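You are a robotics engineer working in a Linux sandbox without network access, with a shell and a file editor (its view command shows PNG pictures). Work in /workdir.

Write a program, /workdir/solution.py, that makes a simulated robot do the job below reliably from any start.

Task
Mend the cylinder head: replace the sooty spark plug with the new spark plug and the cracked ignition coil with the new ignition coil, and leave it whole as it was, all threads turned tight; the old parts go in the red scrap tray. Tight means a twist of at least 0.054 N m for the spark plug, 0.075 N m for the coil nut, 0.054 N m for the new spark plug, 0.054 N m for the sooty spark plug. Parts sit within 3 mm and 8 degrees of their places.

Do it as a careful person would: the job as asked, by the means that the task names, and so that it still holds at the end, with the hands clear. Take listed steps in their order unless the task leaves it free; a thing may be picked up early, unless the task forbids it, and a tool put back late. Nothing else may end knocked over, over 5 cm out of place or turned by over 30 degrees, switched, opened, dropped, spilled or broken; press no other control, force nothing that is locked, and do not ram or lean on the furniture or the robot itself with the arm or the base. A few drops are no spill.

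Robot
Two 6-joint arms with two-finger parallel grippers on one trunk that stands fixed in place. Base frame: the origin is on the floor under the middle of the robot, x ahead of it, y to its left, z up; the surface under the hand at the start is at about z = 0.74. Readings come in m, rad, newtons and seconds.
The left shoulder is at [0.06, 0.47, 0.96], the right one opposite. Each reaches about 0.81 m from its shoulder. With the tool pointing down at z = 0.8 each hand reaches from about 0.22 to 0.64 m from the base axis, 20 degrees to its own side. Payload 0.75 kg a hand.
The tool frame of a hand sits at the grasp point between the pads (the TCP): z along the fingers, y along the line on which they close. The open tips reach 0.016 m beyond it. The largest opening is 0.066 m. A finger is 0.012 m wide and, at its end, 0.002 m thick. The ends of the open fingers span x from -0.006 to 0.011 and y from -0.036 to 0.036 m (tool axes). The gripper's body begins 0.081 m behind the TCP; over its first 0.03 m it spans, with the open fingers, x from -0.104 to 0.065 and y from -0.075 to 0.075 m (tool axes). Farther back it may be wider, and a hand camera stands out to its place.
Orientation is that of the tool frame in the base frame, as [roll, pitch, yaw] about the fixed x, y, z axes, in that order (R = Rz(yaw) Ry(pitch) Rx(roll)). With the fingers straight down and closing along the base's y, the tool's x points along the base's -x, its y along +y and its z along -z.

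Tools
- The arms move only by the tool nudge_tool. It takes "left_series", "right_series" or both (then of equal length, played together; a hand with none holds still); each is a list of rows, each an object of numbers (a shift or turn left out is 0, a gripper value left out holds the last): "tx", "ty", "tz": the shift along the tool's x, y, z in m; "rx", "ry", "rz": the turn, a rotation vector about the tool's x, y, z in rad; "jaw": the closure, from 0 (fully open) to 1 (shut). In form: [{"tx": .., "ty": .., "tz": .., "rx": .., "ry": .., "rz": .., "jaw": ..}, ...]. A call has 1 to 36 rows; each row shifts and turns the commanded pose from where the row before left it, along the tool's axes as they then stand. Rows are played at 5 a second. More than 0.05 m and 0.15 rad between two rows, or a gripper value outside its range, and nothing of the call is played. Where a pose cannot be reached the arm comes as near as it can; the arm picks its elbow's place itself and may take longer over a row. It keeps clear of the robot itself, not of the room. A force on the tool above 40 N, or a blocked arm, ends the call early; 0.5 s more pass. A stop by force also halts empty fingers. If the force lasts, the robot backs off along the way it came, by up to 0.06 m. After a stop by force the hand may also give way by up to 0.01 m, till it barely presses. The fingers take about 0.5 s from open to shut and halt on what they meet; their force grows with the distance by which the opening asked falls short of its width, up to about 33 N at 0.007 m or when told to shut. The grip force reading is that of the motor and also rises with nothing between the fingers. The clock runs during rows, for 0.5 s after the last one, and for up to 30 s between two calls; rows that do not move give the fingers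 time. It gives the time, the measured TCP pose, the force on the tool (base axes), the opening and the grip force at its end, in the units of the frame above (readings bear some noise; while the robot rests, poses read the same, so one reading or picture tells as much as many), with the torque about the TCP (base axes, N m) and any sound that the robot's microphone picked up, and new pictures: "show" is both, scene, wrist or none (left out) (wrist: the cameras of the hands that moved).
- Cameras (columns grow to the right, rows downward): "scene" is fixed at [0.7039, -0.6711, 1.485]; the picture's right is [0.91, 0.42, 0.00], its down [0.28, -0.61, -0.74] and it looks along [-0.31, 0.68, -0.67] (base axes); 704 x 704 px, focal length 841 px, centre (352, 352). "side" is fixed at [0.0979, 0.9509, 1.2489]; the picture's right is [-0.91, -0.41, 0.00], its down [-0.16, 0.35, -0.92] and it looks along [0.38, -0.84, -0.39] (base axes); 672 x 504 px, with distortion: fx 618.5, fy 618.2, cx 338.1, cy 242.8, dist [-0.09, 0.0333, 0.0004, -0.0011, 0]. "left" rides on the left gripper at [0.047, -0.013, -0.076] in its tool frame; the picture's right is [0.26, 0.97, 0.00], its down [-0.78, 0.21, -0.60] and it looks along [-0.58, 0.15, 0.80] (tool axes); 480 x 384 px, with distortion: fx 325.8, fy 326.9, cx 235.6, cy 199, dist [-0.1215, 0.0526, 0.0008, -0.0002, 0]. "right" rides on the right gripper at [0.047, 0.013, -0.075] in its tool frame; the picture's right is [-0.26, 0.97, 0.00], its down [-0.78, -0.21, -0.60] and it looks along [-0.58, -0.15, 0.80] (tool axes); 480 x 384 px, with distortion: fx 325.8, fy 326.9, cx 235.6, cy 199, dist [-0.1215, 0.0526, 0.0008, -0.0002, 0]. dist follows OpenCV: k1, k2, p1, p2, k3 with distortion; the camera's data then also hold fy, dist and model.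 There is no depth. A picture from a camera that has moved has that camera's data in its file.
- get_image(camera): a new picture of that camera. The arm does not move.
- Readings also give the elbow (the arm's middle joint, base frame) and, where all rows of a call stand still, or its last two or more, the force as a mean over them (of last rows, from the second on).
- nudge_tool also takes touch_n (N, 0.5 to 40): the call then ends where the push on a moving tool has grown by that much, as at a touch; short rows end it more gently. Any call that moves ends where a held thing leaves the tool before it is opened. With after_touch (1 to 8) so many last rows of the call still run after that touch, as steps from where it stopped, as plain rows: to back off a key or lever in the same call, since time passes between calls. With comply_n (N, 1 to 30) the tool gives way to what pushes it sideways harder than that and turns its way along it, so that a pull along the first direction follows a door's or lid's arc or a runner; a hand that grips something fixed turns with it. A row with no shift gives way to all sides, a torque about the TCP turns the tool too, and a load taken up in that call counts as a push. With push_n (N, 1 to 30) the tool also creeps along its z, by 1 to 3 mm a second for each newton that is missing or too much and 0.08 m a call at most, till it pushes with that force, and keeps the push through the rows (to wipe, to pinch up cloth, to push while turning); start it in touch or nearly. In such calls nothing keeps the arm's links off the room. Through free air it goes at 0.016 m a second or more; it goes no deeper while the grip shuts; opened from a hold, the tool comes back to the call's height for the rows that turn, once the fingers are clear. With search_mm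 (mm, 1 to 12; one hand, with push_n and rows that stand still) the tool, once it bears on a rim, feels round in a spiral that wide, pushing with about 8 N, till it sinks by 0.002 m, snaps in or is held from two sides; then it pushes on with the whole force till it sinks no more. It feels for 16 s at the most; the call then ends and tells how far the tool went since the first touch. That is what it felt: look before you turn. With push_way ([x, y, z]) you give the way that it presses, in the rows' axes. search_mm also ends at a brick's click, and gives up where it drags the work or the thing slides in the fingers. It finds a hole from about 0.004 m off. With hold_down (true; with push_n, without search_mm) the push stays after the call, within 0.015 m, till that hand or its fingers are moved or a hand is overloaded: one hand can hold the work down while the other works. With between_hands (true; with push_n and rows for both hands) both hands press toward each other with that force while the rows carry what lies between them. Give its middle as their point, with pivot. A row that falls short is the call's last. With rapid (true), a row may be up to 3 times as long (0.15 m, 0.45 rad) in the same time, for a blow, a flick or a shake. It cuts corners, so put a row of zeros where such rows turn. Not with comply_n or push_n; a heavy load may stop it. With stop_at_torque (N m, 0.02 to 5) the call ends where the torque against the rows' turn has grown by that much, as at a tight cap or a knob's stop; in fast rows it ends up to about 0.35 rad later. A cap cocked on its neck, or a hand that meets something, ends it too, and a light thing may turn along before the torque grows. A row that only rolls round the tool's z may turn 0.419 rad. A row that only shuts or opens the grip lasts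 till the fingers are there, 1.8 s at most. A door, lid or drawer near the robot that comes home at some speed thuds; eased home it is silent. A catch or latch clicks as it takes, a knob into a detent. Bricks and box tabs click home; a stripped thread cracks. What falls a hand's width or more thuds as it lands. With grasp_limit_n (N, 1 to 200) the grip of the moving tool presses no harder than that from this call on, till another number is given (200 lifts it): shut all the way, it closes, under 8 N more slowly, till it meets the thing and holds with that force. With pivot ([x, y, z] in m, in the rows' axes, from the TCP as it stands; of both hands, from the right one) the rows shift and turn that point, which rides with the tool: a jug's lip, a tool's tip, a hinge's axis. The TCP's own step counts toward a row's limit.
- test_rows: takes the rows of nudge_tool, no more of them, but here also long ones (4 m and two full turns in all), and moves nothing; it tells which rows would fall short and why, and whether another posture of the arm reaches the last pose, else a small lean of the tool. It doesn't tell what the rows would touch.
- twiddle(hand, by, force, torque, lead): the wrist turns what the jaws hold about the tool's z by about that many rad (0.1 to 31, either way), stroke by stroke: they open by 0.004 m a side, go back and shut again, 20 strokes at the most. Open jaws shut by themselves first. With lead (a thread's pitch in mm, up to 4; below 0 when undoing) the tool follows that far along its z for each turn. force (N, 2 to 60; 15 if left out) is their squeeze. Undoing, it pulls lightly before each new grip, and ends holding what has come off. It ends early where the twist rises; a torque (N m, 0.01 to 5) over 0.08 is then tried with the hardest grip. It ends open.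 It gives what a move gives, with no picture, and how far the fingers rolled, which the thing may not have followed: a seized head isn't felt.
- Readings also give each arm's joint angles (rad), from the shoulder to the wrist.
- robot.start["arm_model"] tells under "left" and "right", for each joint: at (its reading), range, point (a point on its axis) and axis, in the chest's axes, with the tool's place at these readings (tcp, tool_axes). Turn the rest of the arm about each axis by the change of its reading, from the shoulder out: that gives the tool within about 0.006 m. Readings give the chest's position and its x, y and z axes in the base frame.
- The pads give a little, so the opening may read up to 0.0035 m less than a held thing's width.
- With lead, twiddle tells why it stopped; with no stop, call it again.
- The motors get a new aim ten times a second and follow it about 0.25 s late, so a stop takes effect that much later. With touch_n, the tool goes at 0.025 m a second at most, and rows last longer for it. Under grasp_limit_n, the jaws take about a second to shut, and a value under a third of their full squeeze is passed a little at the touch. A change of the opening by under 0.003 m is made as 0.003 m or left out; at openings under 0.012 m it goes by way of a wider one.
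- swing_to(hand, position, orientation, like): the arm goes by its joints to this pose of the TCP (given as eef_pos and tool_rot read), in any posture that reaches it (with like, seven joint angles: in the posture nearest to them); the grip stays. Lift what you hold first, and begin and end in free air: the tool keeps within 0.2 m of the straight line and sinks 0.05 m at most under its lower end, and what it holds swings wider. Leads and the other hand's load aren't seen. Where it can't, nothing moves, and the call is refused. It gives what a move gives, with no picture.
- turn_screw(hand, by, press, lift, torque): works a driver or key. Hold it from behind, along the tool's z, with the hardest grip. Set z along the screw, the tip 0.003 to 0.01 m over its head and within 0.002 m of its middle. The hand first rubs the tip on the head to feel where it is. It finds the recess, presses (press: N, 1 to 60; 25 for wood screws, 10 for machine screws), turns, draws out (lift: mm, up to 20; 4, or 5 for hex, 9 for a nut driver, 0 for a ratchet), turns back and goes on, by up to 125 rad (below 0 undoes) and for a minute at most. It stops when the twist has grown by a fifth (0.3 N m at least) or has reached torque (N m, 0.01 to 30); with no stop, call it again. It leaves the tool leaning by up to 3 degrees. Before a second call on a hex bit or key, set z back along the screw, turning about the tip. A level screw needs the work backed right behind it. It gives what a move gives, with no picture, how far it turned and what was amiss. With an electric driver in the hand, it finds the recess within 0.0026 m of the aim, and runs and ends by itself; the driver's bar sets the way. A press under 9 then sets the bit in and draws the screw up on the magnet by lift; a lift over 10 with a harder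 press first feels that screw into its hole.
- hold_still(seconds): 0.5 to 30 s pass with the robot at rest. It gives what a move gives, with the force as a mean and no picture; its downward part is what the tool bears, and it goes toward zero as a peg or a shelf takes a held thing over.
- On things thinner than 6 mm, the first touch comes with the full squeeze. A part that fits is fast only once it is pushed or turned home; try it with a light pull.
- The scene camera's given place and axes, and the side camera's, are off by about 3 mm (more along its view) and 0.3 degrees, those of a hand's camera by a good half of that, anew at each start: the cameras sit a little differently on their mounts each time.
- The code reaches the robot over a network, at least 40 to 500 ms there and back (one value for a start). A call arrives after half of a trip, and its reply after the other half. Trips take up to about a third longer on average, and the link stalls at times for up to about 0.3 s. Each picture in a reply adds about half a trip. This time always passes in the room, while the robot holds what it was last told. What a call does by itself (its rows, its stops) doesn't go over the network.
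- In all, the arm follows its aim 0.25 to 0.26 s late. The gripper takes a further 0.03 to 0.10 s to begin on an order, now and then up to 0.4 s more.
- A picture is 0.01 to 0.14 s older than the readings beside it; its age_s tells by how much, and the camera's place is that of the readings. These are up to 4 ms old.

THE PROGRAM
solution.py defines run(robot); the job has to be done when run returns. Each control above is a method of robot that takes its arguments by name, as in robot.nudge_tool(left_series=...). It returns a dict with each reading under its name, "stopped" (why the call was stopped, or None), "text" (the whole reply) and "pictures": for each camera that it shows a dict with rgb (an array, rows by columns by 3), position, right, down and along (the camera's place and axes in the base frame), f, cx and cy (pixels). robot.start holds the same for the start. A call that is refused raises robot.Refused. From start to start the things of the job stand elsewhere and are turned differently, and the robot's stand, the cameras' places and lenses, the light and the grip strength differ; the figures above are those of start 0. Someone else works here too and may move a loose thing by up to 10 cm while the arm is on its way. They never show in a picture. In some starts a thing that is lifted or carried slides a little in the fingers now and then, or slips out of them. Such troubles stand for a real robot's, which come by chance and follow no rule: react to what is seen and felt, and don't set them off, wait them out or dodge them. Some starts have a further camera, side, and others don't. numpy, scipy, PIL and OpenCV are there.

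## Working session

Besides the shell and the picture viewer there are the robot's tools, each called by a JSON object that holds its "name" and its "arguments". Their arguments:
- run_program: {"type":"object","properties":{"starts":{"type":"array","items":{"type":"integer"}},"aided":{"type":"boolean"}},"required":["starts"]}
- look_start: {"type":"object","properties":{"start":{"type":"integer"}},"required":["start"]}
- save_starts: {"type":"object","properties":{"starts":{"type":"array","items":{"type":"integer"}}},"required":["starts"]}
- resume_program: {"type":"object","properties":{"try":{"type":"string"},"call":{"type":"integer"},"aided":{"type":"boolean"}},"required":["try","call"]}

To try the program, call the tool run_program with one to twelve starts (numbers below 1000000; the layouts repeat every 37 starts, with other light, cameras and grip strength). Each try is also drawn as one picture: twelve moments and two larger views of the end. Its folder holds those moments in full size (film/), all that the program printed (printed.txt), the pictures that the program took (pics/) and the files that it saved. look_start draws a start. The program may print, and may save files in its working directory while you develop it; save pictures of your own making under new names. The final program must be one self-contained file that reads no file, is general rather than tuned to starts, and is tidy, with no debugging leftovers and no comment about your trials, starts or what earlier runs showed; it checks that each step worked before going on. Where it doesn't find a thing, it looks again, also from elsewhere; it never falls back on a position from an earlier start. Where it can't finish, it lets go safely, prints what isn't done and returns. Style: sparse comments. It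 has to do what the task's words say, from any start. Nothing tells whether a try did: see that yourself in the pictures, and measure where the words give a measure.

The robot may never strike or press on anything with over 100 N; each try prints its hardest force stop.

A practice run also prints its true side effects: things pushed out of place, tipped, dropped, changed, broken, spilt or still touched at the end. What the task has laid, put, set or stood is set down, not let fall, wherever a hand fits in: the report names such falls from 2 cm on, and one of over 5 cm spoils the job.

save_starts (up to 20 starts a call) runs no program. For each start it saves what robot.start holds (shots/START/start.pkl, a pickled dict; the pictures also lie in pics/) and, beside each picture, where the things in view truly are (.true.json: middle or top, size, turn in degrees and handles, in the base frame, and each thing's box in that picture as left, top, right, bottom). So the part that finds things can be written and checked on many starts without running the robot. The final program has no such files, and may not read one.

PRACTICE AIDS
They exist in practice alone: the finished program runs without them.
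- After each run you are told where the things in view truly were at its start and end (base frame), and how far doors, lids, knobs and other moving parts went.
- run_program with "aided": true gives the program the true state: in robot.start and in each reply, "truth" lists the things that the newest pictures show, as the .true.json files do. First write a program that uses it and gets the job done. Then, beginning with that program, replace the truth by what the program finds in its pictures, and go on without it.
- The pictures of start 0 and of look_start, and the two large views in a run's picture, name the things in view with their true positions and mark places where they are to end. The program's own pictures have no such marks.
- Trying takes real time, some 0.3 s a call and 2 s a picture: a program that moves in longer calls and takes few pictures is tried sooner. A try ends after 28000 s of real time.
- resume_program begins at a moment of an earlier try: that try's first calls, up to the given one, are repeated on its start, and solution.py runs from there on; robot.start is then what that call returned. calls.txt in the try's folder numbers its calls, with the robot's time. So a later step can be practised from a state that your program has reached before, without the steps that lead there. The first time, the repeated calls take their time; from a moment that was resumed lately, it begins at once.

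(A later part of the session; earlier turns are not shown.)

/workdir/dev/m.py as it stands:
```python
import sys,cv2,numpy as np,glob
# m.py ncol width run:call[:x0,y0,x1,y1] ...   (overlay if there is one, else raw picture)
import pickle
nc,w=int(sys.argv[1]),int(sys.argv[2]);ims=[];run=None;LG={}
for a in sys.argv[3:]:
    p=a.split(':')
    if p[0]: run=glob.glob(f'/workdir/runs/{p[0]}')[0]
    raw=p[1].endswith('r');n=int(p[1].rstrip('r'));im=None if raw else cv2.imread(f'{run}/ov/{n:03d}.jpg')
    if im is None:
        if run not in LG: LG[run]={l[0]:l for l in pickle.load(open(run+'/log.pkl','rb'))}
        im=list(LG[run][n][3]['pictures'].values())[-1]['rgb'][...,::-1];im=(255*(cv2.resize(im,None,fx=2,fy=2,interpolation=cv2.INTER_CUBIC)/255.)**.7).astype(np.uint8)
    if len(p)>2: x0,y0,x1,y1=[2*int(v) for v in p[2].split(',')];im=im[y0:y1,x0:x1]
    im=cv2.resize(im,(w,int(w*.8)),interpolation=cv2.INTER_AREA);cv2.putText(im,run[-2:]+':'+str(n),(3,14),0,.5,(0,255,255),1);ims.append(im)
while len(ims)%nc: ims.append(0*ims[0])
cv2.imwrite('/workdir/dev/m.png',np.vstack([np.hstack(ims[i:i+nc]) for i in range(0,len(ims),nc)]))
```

View /workdir/dev/m.png

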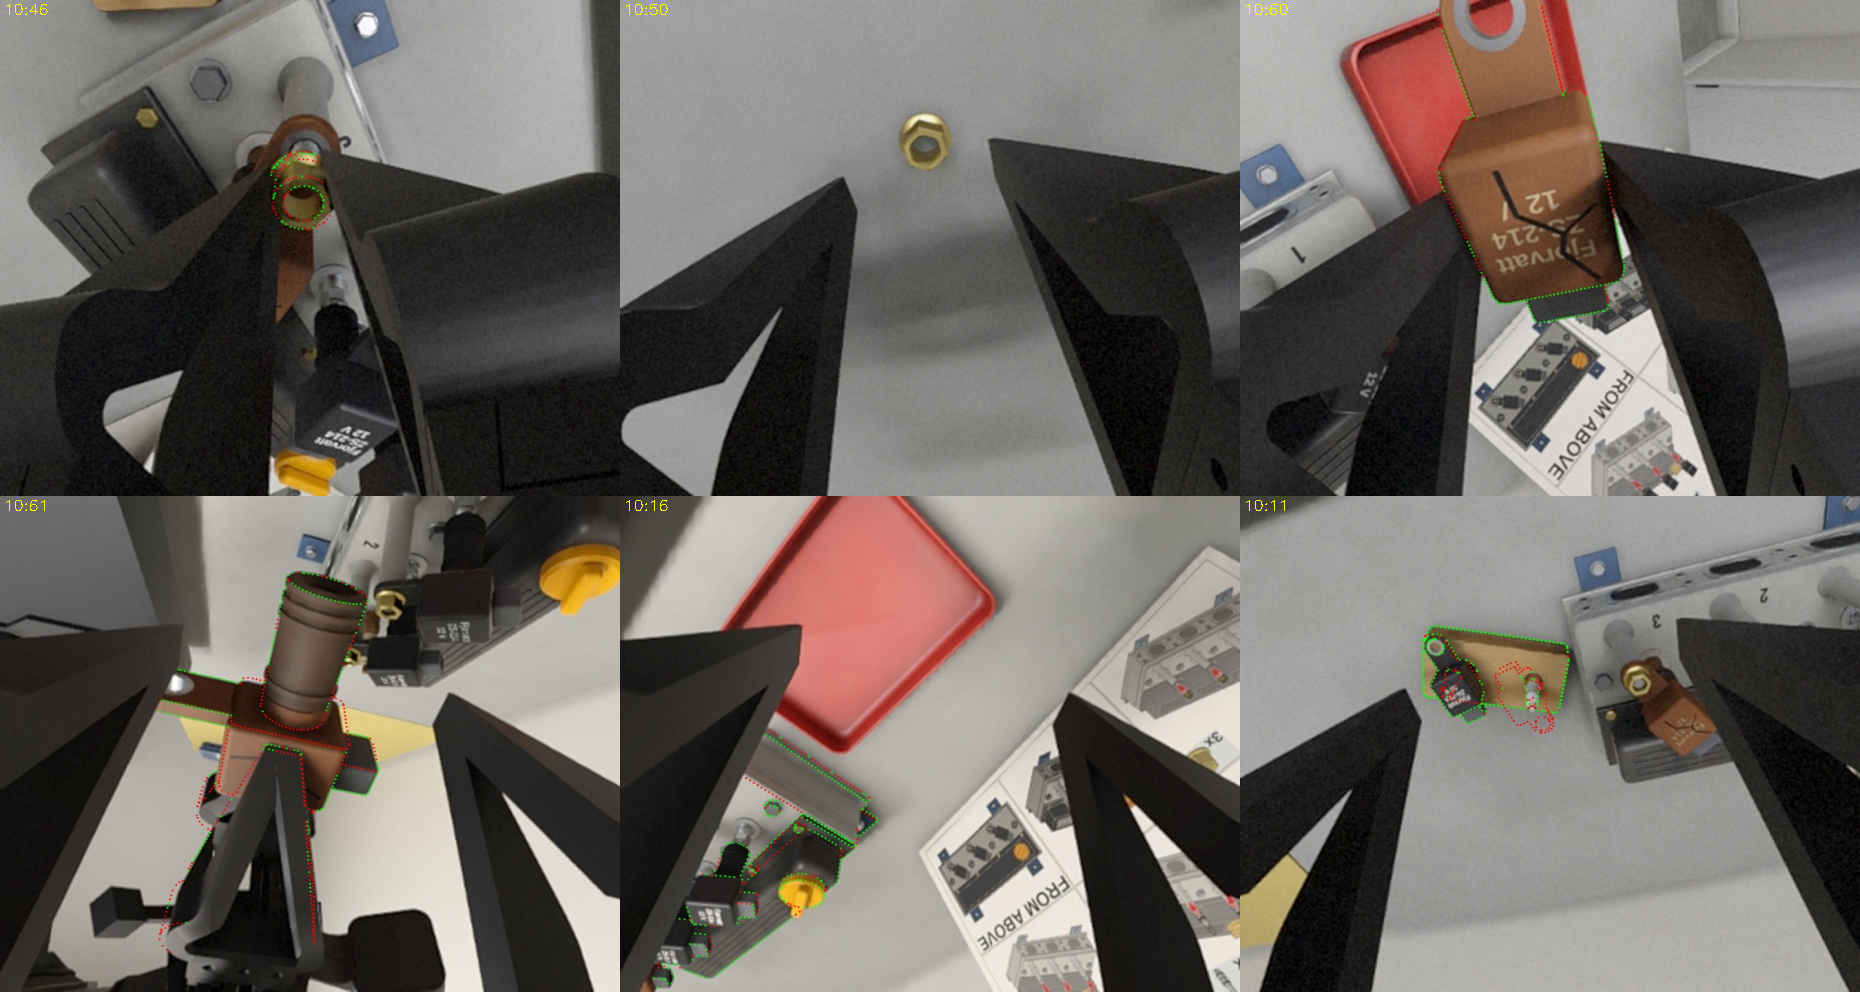

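```bash
cd /workdir && python3 dev/m.py 4 480 011_start25:56:150,0,330,144 :56r:150,0,330,144 :65 :51 2>/dev/null; sed -n '84,98p;117,129p;151,158p' runs/011_start25/trace.txt | cut -c1-200
```

```text
    fit12 n367 q0.84 d [-1.1  0.4  0.4  0.1  0.5 -0.1]
#51 107s R reach_for  5r g34.0 F[1 0 2] T-0.06
    at [ -22.  -178.4   98.2] miss [0.1 0.5 0.5] 0.3
    fit12 n374 q0.84 d [ 0.4  0.1  0.1  0.  -0.2  0. ]
#52 109s R reach_for  4r g34.0 F[2 1 1] T0.01
    at [ -20.6 -179.5   69.6] miss [ 1.1 -0.8 -0.1] 0.3
#53 111s R reach_for  2r g34.0 F[ 2  0 -2] T-0.01
    at [ -22.3 -178.7   68.7] miss [-0.6 -0.  -1.1] 0.2
#54 112s R reach_for  2r g34.0 F[-1  0 -1] T0.02
    at [ -22.3 -178.5   69.9] miss [-0.5  0.2  0.1] 0.2
#55 113s R fetch_spare  1r g8.8 F[ 0 -1  0] T0.02
#56 116s R fetch_spare  8r g8.8 F[ 0  0 -3] T-0.01 NSP<-21,-178,80 y-57 t0>
    at [ -22.5 -178.8  108.8] miss [-0.7 -0.5 -1.4] 0.2
    fit4 n83 q0.30 d [-0.8  0.1 -0.8  0.3  0.5  0. ]
#57 119s R   6r g8.8 F[1 0 0] T-0.01 NSP<-20,-178,41 y-57 t1>
#66 140s R   6r g29.2 F[-1  1  5] T0.05 NIC<10,-238,39 y-57 t0>
    at [  11.6 -231.8   65.1] miss [-0.2  0.1  2.4] 0.3
#67 141s R   1r g50.3 F[1 0 1] T-0.02 NIC<10,-238,38 y-57 t0>
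#68 143s R   4r g50.3 F[ 0  0 -2] T-0.03
    at [  10.8 -232.8  124.2] miss [-1.  -0.9  0.1] 0.2
#69 148s R   22r g0.0 F[0 1 2] T-0.01
    at [ -49.2 -134.    25.1] miss [ 2.1 -0.4 -0.1] 0.4
#70 151s R   8r touch=15 g0.0 F[-4  2  6] T0.01 NSP<-12,-192,41 y-57 t0> NIC<18,-252,38 y-57 t0> SB<7,-222,14 y-57 t0>
    at [ -35.5 -157.3   24.7] miss [-3.   5.8 -0.3] 0.8
#71 153s R   2r g0.0 F[ 3  2 -2] T-0.01 NSP<-11,-194,41 y-57 t0> NIC<20,-254,38 y-57 t0> SB<9,-225,14 y-57 t0>
    at [ -48.2 -137.4   24.6] miss [ 3.1 -3.7 -0.7] 0.7
#72 155s R   6r g0.0 F[ 0  0 -2] T0.01
    at [ -47.4 -137.5  123.3] miss [ 0.8 -0.2 -1.3] 0.2
#80 180s L   13r g0.0 F[1 0 2] T0.0
    at [-42.5 423.1  29. ] miss [-0.6 -0.3 -1. ] 0.2
#81 184s L   13r touch=15 g0.0 F[ 1 -3  1] T0.06 RST<-42,380,15 y-91 t0>
    at [-43.2 472.9  32.9] miss [-1.3 -5.5  2.9] 0.6
#82 186s L   3r g0.0 F[-2  1  1] T0.01 RST<-42,381,15 y-91 t0>
    at [-42.5 424.8  30.1] miss [-0.6  1.3  0.1] 0.6
#83 189s L   9r g66.0 F[ 0 -1 -2] T0.03
    at [-43.3 425.  229.2] miss [-1.3  1.6 -0.8] 0.5
```

View /workdir/dev/m.png

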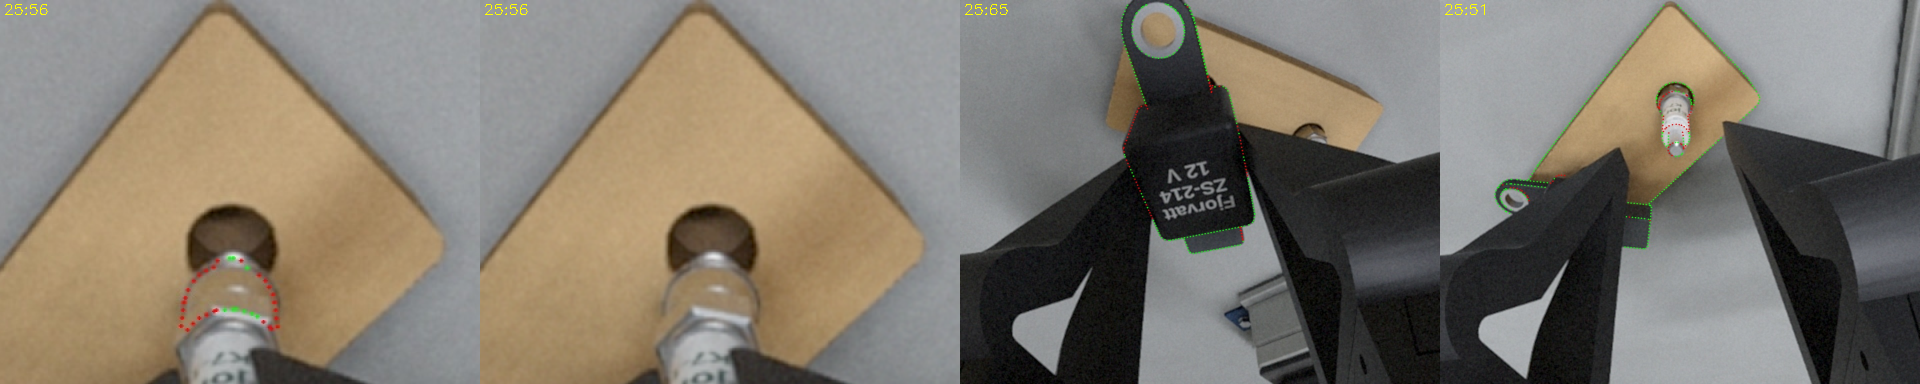

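```bash
cd /workdir; ls; wc -l src/*.py dev/*.py; cat src/a_vision.py
```

```text
__pycache__
dev
pics
runs
shots
solution.py
src
start0
  275 src/a_vision.py
  106 src/b_models.py
  313 src/c_arm.py
  281 src/d_task.py
   39 dev/cal.py
   18 dev/cal2.py
   41 dev/dry.py
   24 dev/errm.py
   52 dev/ex.py
   23 dev/fitb.py
   16 dev/fitf.py
   35 dev/fith.py
   20 dev/fric.py
   33 dev/fric2.py
   76 dev/harness.py
   18 dev/lay.py
    5 dev/lib.py
   15 dev/m.py
  151 dev/model.py
   11 dev/mont.py
   17 dev/ortho.py
   51 dev/sfm.py
   15 dev/util.py
   12 dev/v1.py
   10 dev/v2.py
   27 dev/v3.py
   13 dev/v4.py
   66 dev/x.py
   15 dev/zoom.py
 1778 total
import itertools

import cv2
import numpy as np
from scipy.linalg import block_diag
from scipy.spatial import ConvexHull
from scipy.spatial.transform import Rotation

MM = 1e-3
DEG = np.pi / 180
X, Y, Z = np.eye(3)
BENCH = (150, 152, 155)


def frame(at=(0, 0, 0), turn=(0, 0, 0)):
    T = np.eye(4)
    T[:3, :3] = Rotation.from_rotvec(turn).as_matrix() if np.ndim(turn) == 1 else turn
    T[:3, 3] = at
    return T


def inv(T):
    return frame(-T[:3, :3].T @ T[:3, 3], T[:3, :3].T)


def apply(T, points):
    return np.asarray(points) @ T[:3, :3].T + T[:3, 3]


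def rotvec(T):
    return Rotation.from_matrix(T[:3, :3]).as_rotvec()


def twist(T):
    return np.r_[T[:3, 3], rotvec(T)]


def length(v):
    return np.linalg.norm(v, axis=-1)


def unit(v):
    return v / (length(v)[..., None] + 1e-12)


class Shape:
    """A rigid thing made of convex solids, each given as (points in mm, colour, weight of its edges)."""

    def __init__(self, solids):
        self.points = np.vstack([s[0] for s in solids]) * MM
        self.colour = np.array([s[1] for s in solids], float)
        self.weight = np.array([s[2] for s in solids], float)
        self.planes, centres, radii, ends, faces, owner = [], [], [], [], [], []
        first = 0
        for index, solid in enumerate(solids):
            points = np.asarray(solid[0]) * MM
            hull = ConvexHull(points)
            eq = hull.equations
            self.planes.append(np.unique(eq.round(6), axis=0))
            centres.append((points.min(0) + points.max(0)) / 2)
            radii.append(length(points - centres[-1]).max())
            for k in range(3):
                other = hull.neighbors[:, k]
                keep = (other > np.arange(len(eq))) & ((eq[:, :3] * eq[other, :3]).sum(1) < 0.99999)
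                ends.append(np.delete(hull.simplices, k, 1)[keep] + first)
                faces.append(np.stack([eq[keep], eq[other[keep]]], 1))
                owner.append(np.full(keep.sum(), index))
            first += len(points)
        self.centres, self.radii = np.array(centres), np.array(radii)
        self.ends, self.faces, self.owner = np.vstack(ends), np.vstack(faces), np.concatenate(owner)

    def cast(self, eye, rays):
        """Distance, solid and face normal where each ray first meets the shape."""
        depth = np.full(len(rays), np.inf)
        solid = np.full(len(rays), -1)
        normal = np.zeros((len(rays), 3))
        offset = self.centres - eye
        near = (offset ** 2).sum(1) - (rays @ offset.T) ** 2 < self.radii ** 2
        for index in np.flatnonzero(near.any(0)):
            rows = np.flatnonzero(near[:, index])
            planes = self.planes[index]
            slope = rays[rows] @ planes[:, :3].T
            t = -(planes[:, :3] @ eye + planes[:, 3]) / np.where(np.abs(slope) < 1e-12, 1e-12, slope)
            entries = np.where(slope <= -1e-12, t, -np.inf)
            enter, leave = entries.max(1), np.where(slope > -1e-12, t, np.inf).min(1)
            hit = (enter < leave) & (enter > 0) & (enter < depth[rows])
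            depth[rows[hit]], solid[rows[hit]] = enter[hit], index
            normal[rows[hit]] = planes[entries[hit].argmax(1), :3]
        return depth, solid, normal


class View:
    """A picture with its lens. Poses given to it are in the camera's frame."""

    def __init__(self, picture):
        self.rgb = picture["rgb"]
        self.smooth = cv2.GaussianBlur(self.rgb.astype(np.float32), (0, 0), 0.7)
        self.focal = np.array([picture["f"], picture.get("fy", picture["f"])], float)
        self.centre = np.array([picture["cx"], picture["cy"]], float)
        self.dist = np.array(picture.get("dist", np.zeros(5)), float)
        self.size = np.array(self.rgb.shape[1::-1])
        axes = np.array([picture["right"], picture["down"], picture["along"]]).T
        self.pose = frame(picture["position"], Rotation.from_matrix(axes).as_matrix())
        self.up = self.pose[2, :3]
        self.gradient = None

    def distort(self, xy):
        k1, k2, p1, p2, k3 = self.dist
        x, y = xy[..., 0], xy[..., 1]
        r = x * x + y * y
        gain = 1 + r * (k1 + r * (k2 + r * k3))
        return np.stack([x * gain + 2 * p1 * x * y + p2 * (r + 2 * x * x),
                         y * gain + p1 * (r + 2 * y * y) + 2 * p2 * x * y], -1)

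    def pixel(self, points):
        xy = np.clip(points[..., :2] / np.maximum(points[..., 2:], 1e-3), -3, 3)
        return self.distort(xy) * self.focal + self.centre

    def ray(self, pixels):
        goal = (np.asarray(pixels) - self.centre) / self.focal
        xy = goal
        for _ in range(6):
            xy = xy + goal - self.distort(xy)
        return unit(np.concatenate([xy, np.ones_like(xy[..., :1])], -1))

    def inside(self, pixels, margin=0):
        return ((pixels >= margin) & (pixels <= self.size - 1 - margin)).all(-1)

    def sample(self, pixels):
        grid = pixels.astype(np.float32)
        return cv2.remap(self.smooth, grid[..., 0], grid[..., 1], cv2.INTER_LINEAR, borderMode=cv2.BORDER_REPLICATE)

    def render(self, things, pixels):
        """Distance, thing, solid and rough colour that the models give at these pixels."""
        rays = self.ray(pixels)
        depth = np.full(len(rays), np.inf)
        thing, solid = np.full((2, len(rays)), -1)
        colour = np.tile(np.array(BENCH, float), (len(rays), 1))
        for index, (shape, pose) in enumerate(things):
            d, s, normal = shape.cast(inv(pose)[:3, 3], rays @ pose[:3, :3])
            hit = d < depth
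            depth[hit], thing[hit], solid[hit] = d[hit], index, s[hit]
            light = 0.65 + 0.35 * np.clip(normal[hit] @ pose[:3, :3].T @ self.up, -0.3, 1)
            colour[hit] = shape.colour[s[hit]] * light[:, None]
        return depth, thing, solid, colour


class Outline:
    """Points on the edges of a shape that should show in a view, with the change of colour across each."""

    def __init__(self, view, shape, pose, others=(), spacing=3.0):
        self.view, self.shape = view, shape
        eye = inv(pose)[:3, 3]
        front = shape.faces[..., :3] @ eye + shape.faces[..., 3] > 0
        sharp = (shape.faces[:, 0, :3] * shape.faces[:, 1, :3]).sum(1) < 0.4
        edge = np.flatnonzero(((front[:, 0] != front[:, 1]) | (front.all(1) & sharp)) & (shape.weight[shape.owner] > 0))
        a, b = shape.points[shape.ends[edge]].transpose(1, 0, 2)
        span = np.r_[0, np.cumsum(length(unit(a - eye) - unit(b - eye)) * view.focal[0] + 1e-9)]
        marks = np.arange(spacing / 2, span[-1], spacing)
        k = np.searchsorted(span, marks) - 1
        self.edge, self.share = edge[k], (marks - span[k]) / (span[k + 1] - span[k])
        self.tangent = unit(b - a)[k]
        self.point = a[k] + self.share[:, None] * (b - a)[k]
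        self.keep((apply(pose, self.point)[:, 2] > 0.02) & view.inside(self.project(pose)[0], 3))
        pixel, normal = self.project(pose)
        things = [(shape, pose), *others]
        sides = [view.render(things, pixel + side * normal) for side in (-1.5, 1.5)]
        owner = shape.owner[self.edge]
        distance = length(self.point - eye)
        own = [(s[1] == 0) & (s[2] == owner) for s in sides]
        clear = [o | (s[0] > distance - 0.004) for o, s in zip(own, sides)]
        self.change = (sides[1][3] - sides[0][3]) / (sides[1][3] + sides[0][3] + 40).mean(1)[:, None]
        seen = (own[0] | own[1]) & clear[0] & clear[1] & (length(self.change) > 0.1)
        for side in (-5, 5):
            seen &= view.render(others, pixel + side * normal)[0] > distance - 0.01
        self.change = self.change[seen]
        self.keep(seen)
        self.weight = shape.weight[shape.owner[self.edge]]

    def keep(self, mask):
        self.edge, self.share, self.point, self.tangent = (
            v[mask] for v in (self.edge, self.share, self.point, self.tangent))

    def project(self, pose):
        pixel = self.view.pixel(apply(pose, self.point))
        along = unit(self.view.pixel(apply(pose, self.point + 1e-4 * self.tangent)) - pixel)
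        return pixel, along[:, ::-1] * [1, -1]

    def response(self, pixel, normal, offsets):
        """How well the picture shows the expected edge at each offset along the normal, from -1 to 1."""
        at = pixel[:, None] + offsets[None, :, None] * normal[:, None]
        along = 0.8 * normal[:, None, ::-1] * [1, -1]
        low, high = (self.view.sample(at + s * normal[:, None] + along) + self.view.sample(at + s * normal[:, None] - along)
                     for s in (-0.75, 0.75))
        step = ((high - low) * unit(self.change)[:, None]).sum(2)
        level = (high + low).mean((1, 2)) + 80
        return step / level[:, None] / np.sqrt(length(self.change))[:, None]

    def match(self, pose, reach):
        """Offsets to the nearest clear edge, how clear it is, and the offsets' derivatives by a twist of the pose."""
        pixel, normal = self.project(pose)
        offsets = np.arange(-reach - 0.5, reach + 0.75, 0.5)
        r = self.response(pixel, normal, offsets)
        peak = (r[:, 1:-1] >= r[:, :-2]) & (r[:, 1:-1] > r[:, 2:])
        liking = np.where(peak, np.tanh(r[:, 1:-1] / 0.2) / (1 + (offsets[1:-1] / (0.7 * reach)) ** 2), 0)
        rows, k = np.arange(len(r)), liking.argmax(1) + 1
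        before, top, after = r[rows, k - 1], r[rows, k], r[rows, k + 1]
        offset = offsets[k] + 0.25 * np.clip((before - after) / np.minimum(before - 2 * top + after, -1e-9), -1, 1)
        strength = np.clip((top - 0.02) / 0.08, 0, 1) * (liking.max(1) > 0)
        moves = np.concatenate([np.broadcast_to(np.eye(3), (len(r), 3, 3)), np.cross(np.eye(3), self.point[:, None])], 1)
        shifted = self.view.pixel(apply(pose, self.point[:, None] + 1e-6 * moves))
        slope = ((shifted - pixel[:, None]) * normal[:, None]).sum(2) / 1e-6
        return offset, strength, slope

    def best_shift(self, pose, reach):
        """The pose, swung about the camera to where the outline meets the picture's edges best, and its score."""
        view = self.view
        if view.gradient is None:
            soft = cv2.GaussianBlur(view.smooth, (0, 0), 1.0)
            both = np.stack([cv2.Sobel(soft, cv2.CV_32F, *d) for d in ((1, 0), (0, 1))], -1)
            view.gradient = both.reshape(*soft.shape[:2], 6) / (0.6 * soft.mean(2) + 24)[..., None]
        gradient = np.pad(view.gradient, ((reach, reach), (reach, reach), (0, 0)))
        pixel, normal = self.project(pose)
        wanted = (unit(self.change)[:, :, None] * normal[:, None]).reshape(-1, 6).astype(np.float32)
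        span = 2 * reach + 1
        score = sum(weight * np.tanh(gradient[y:y + span:2, x:x + span:2] @ want)
                    for (x, y), want, weight in zip(pixel.round().astype(int), wanted, self.weight))
        shift = np.array(np.unravel_index(score.argmax(), score.shape)[::-1]) * 2 - reach
        a, b = view.ray(np.array([pixel.mean(0), pixel.mean(0) + shift]))
        return frame(turn=np.cross(a, b)) @ pose, score.max() / self.weight.sum()


class Fit:
    """The pose of a shape in a view, from a prior pose and the covariance of a twist about it."""

    def __init__(self, view, shape, prior, cov, others=(), search=0, reach=5, start=None):
        pose = prior if start is None else start
        self.pose, self.cov, self.quality, self.count = pose, cov, 0.0, 0
        info = np.linalg.inv(cov)
        outline = Outline(view, shape, pose, others)
        if search and len(outline.point) >= 12:
            pose = outline.best_shift(pose, search)[0]
        for turn, width in enumerate(np.geomspace(reach, 1.5, 9).round(1).clip(1.5).tolist() + [1.5] * 3):
            if turn in (3, 7) or (search and turn == 0):
                outline = Outline(view, shape, pose, others)
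            if len(outline.point) < 12:
                return
            offset, strength, slope = outline.match(pose, round(2 * width) / 2)
            weight = strength * outline.weight / (1 + (offset / (0.35 * width)) ** 2) / (0.5 * width) ** 2
            hessian = slope.T @ (slope * weight[:, None]) + info
            step = np.linalg.solve(hessian, slope.T @ (weight * offset) - info @ twist(inv(prior) @ pose))
            pose = pose @ frame(step[:3], step[3:])
        self.pose, self.cov, self.count, self.outline = pose, np.linalg.inv(hessian), len(offset), outline
        self.quality = np.average((strength > 0.3) & (np.abs(offset) < 0.9), weights=outline.weight)


def spread(shift, turn):
    """Covariance of a twist from its deviations in mm and degrees."""
    return np.diag(np.r_[np.broadcast_to(shift, 3) * MM, np.broadcast_to(turn, 3) * DEG] ** 2)


def hues(view):
    """Hue in degrees, saturation and brightness against the bench, with the colour cast taken out."""
    rgb = view.smooth.reshape(-1, 3)
    grey = rgb[(np.ptp(rgb, axis=1) < 0.3 * rgb.max(1)) & (rgb.mean(1) > np.percentile(rgb.mean(1), 50))]
    white = np.median(grey, axis=0) if len(grey) else np.full(3, 128.0)
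    hsv = cv2.cvtColor(view.smooth / white.astype(np.float32), cv2.COLOR_RGB2HSV)
    return (hsv[..., 0] + 180) % 360 - 180, hsv[..., 1], hsv[..., 2]


def blobs(mask, least):
    """Pixel lists of a mask's patches, the largest first."""
    count, labels, stats, _ = cv2.connectedComponentsWithStats(mask.astype(np.uint8))
    order = 1 + np.argsort(-stats[1:, cv2.CC_STAT_AREA])
    return [np.argwhere(labels == k)[:, ::-1].astype(float) for k in order if stats[k, cv2.CC_STAT_AREA] >= least]
```

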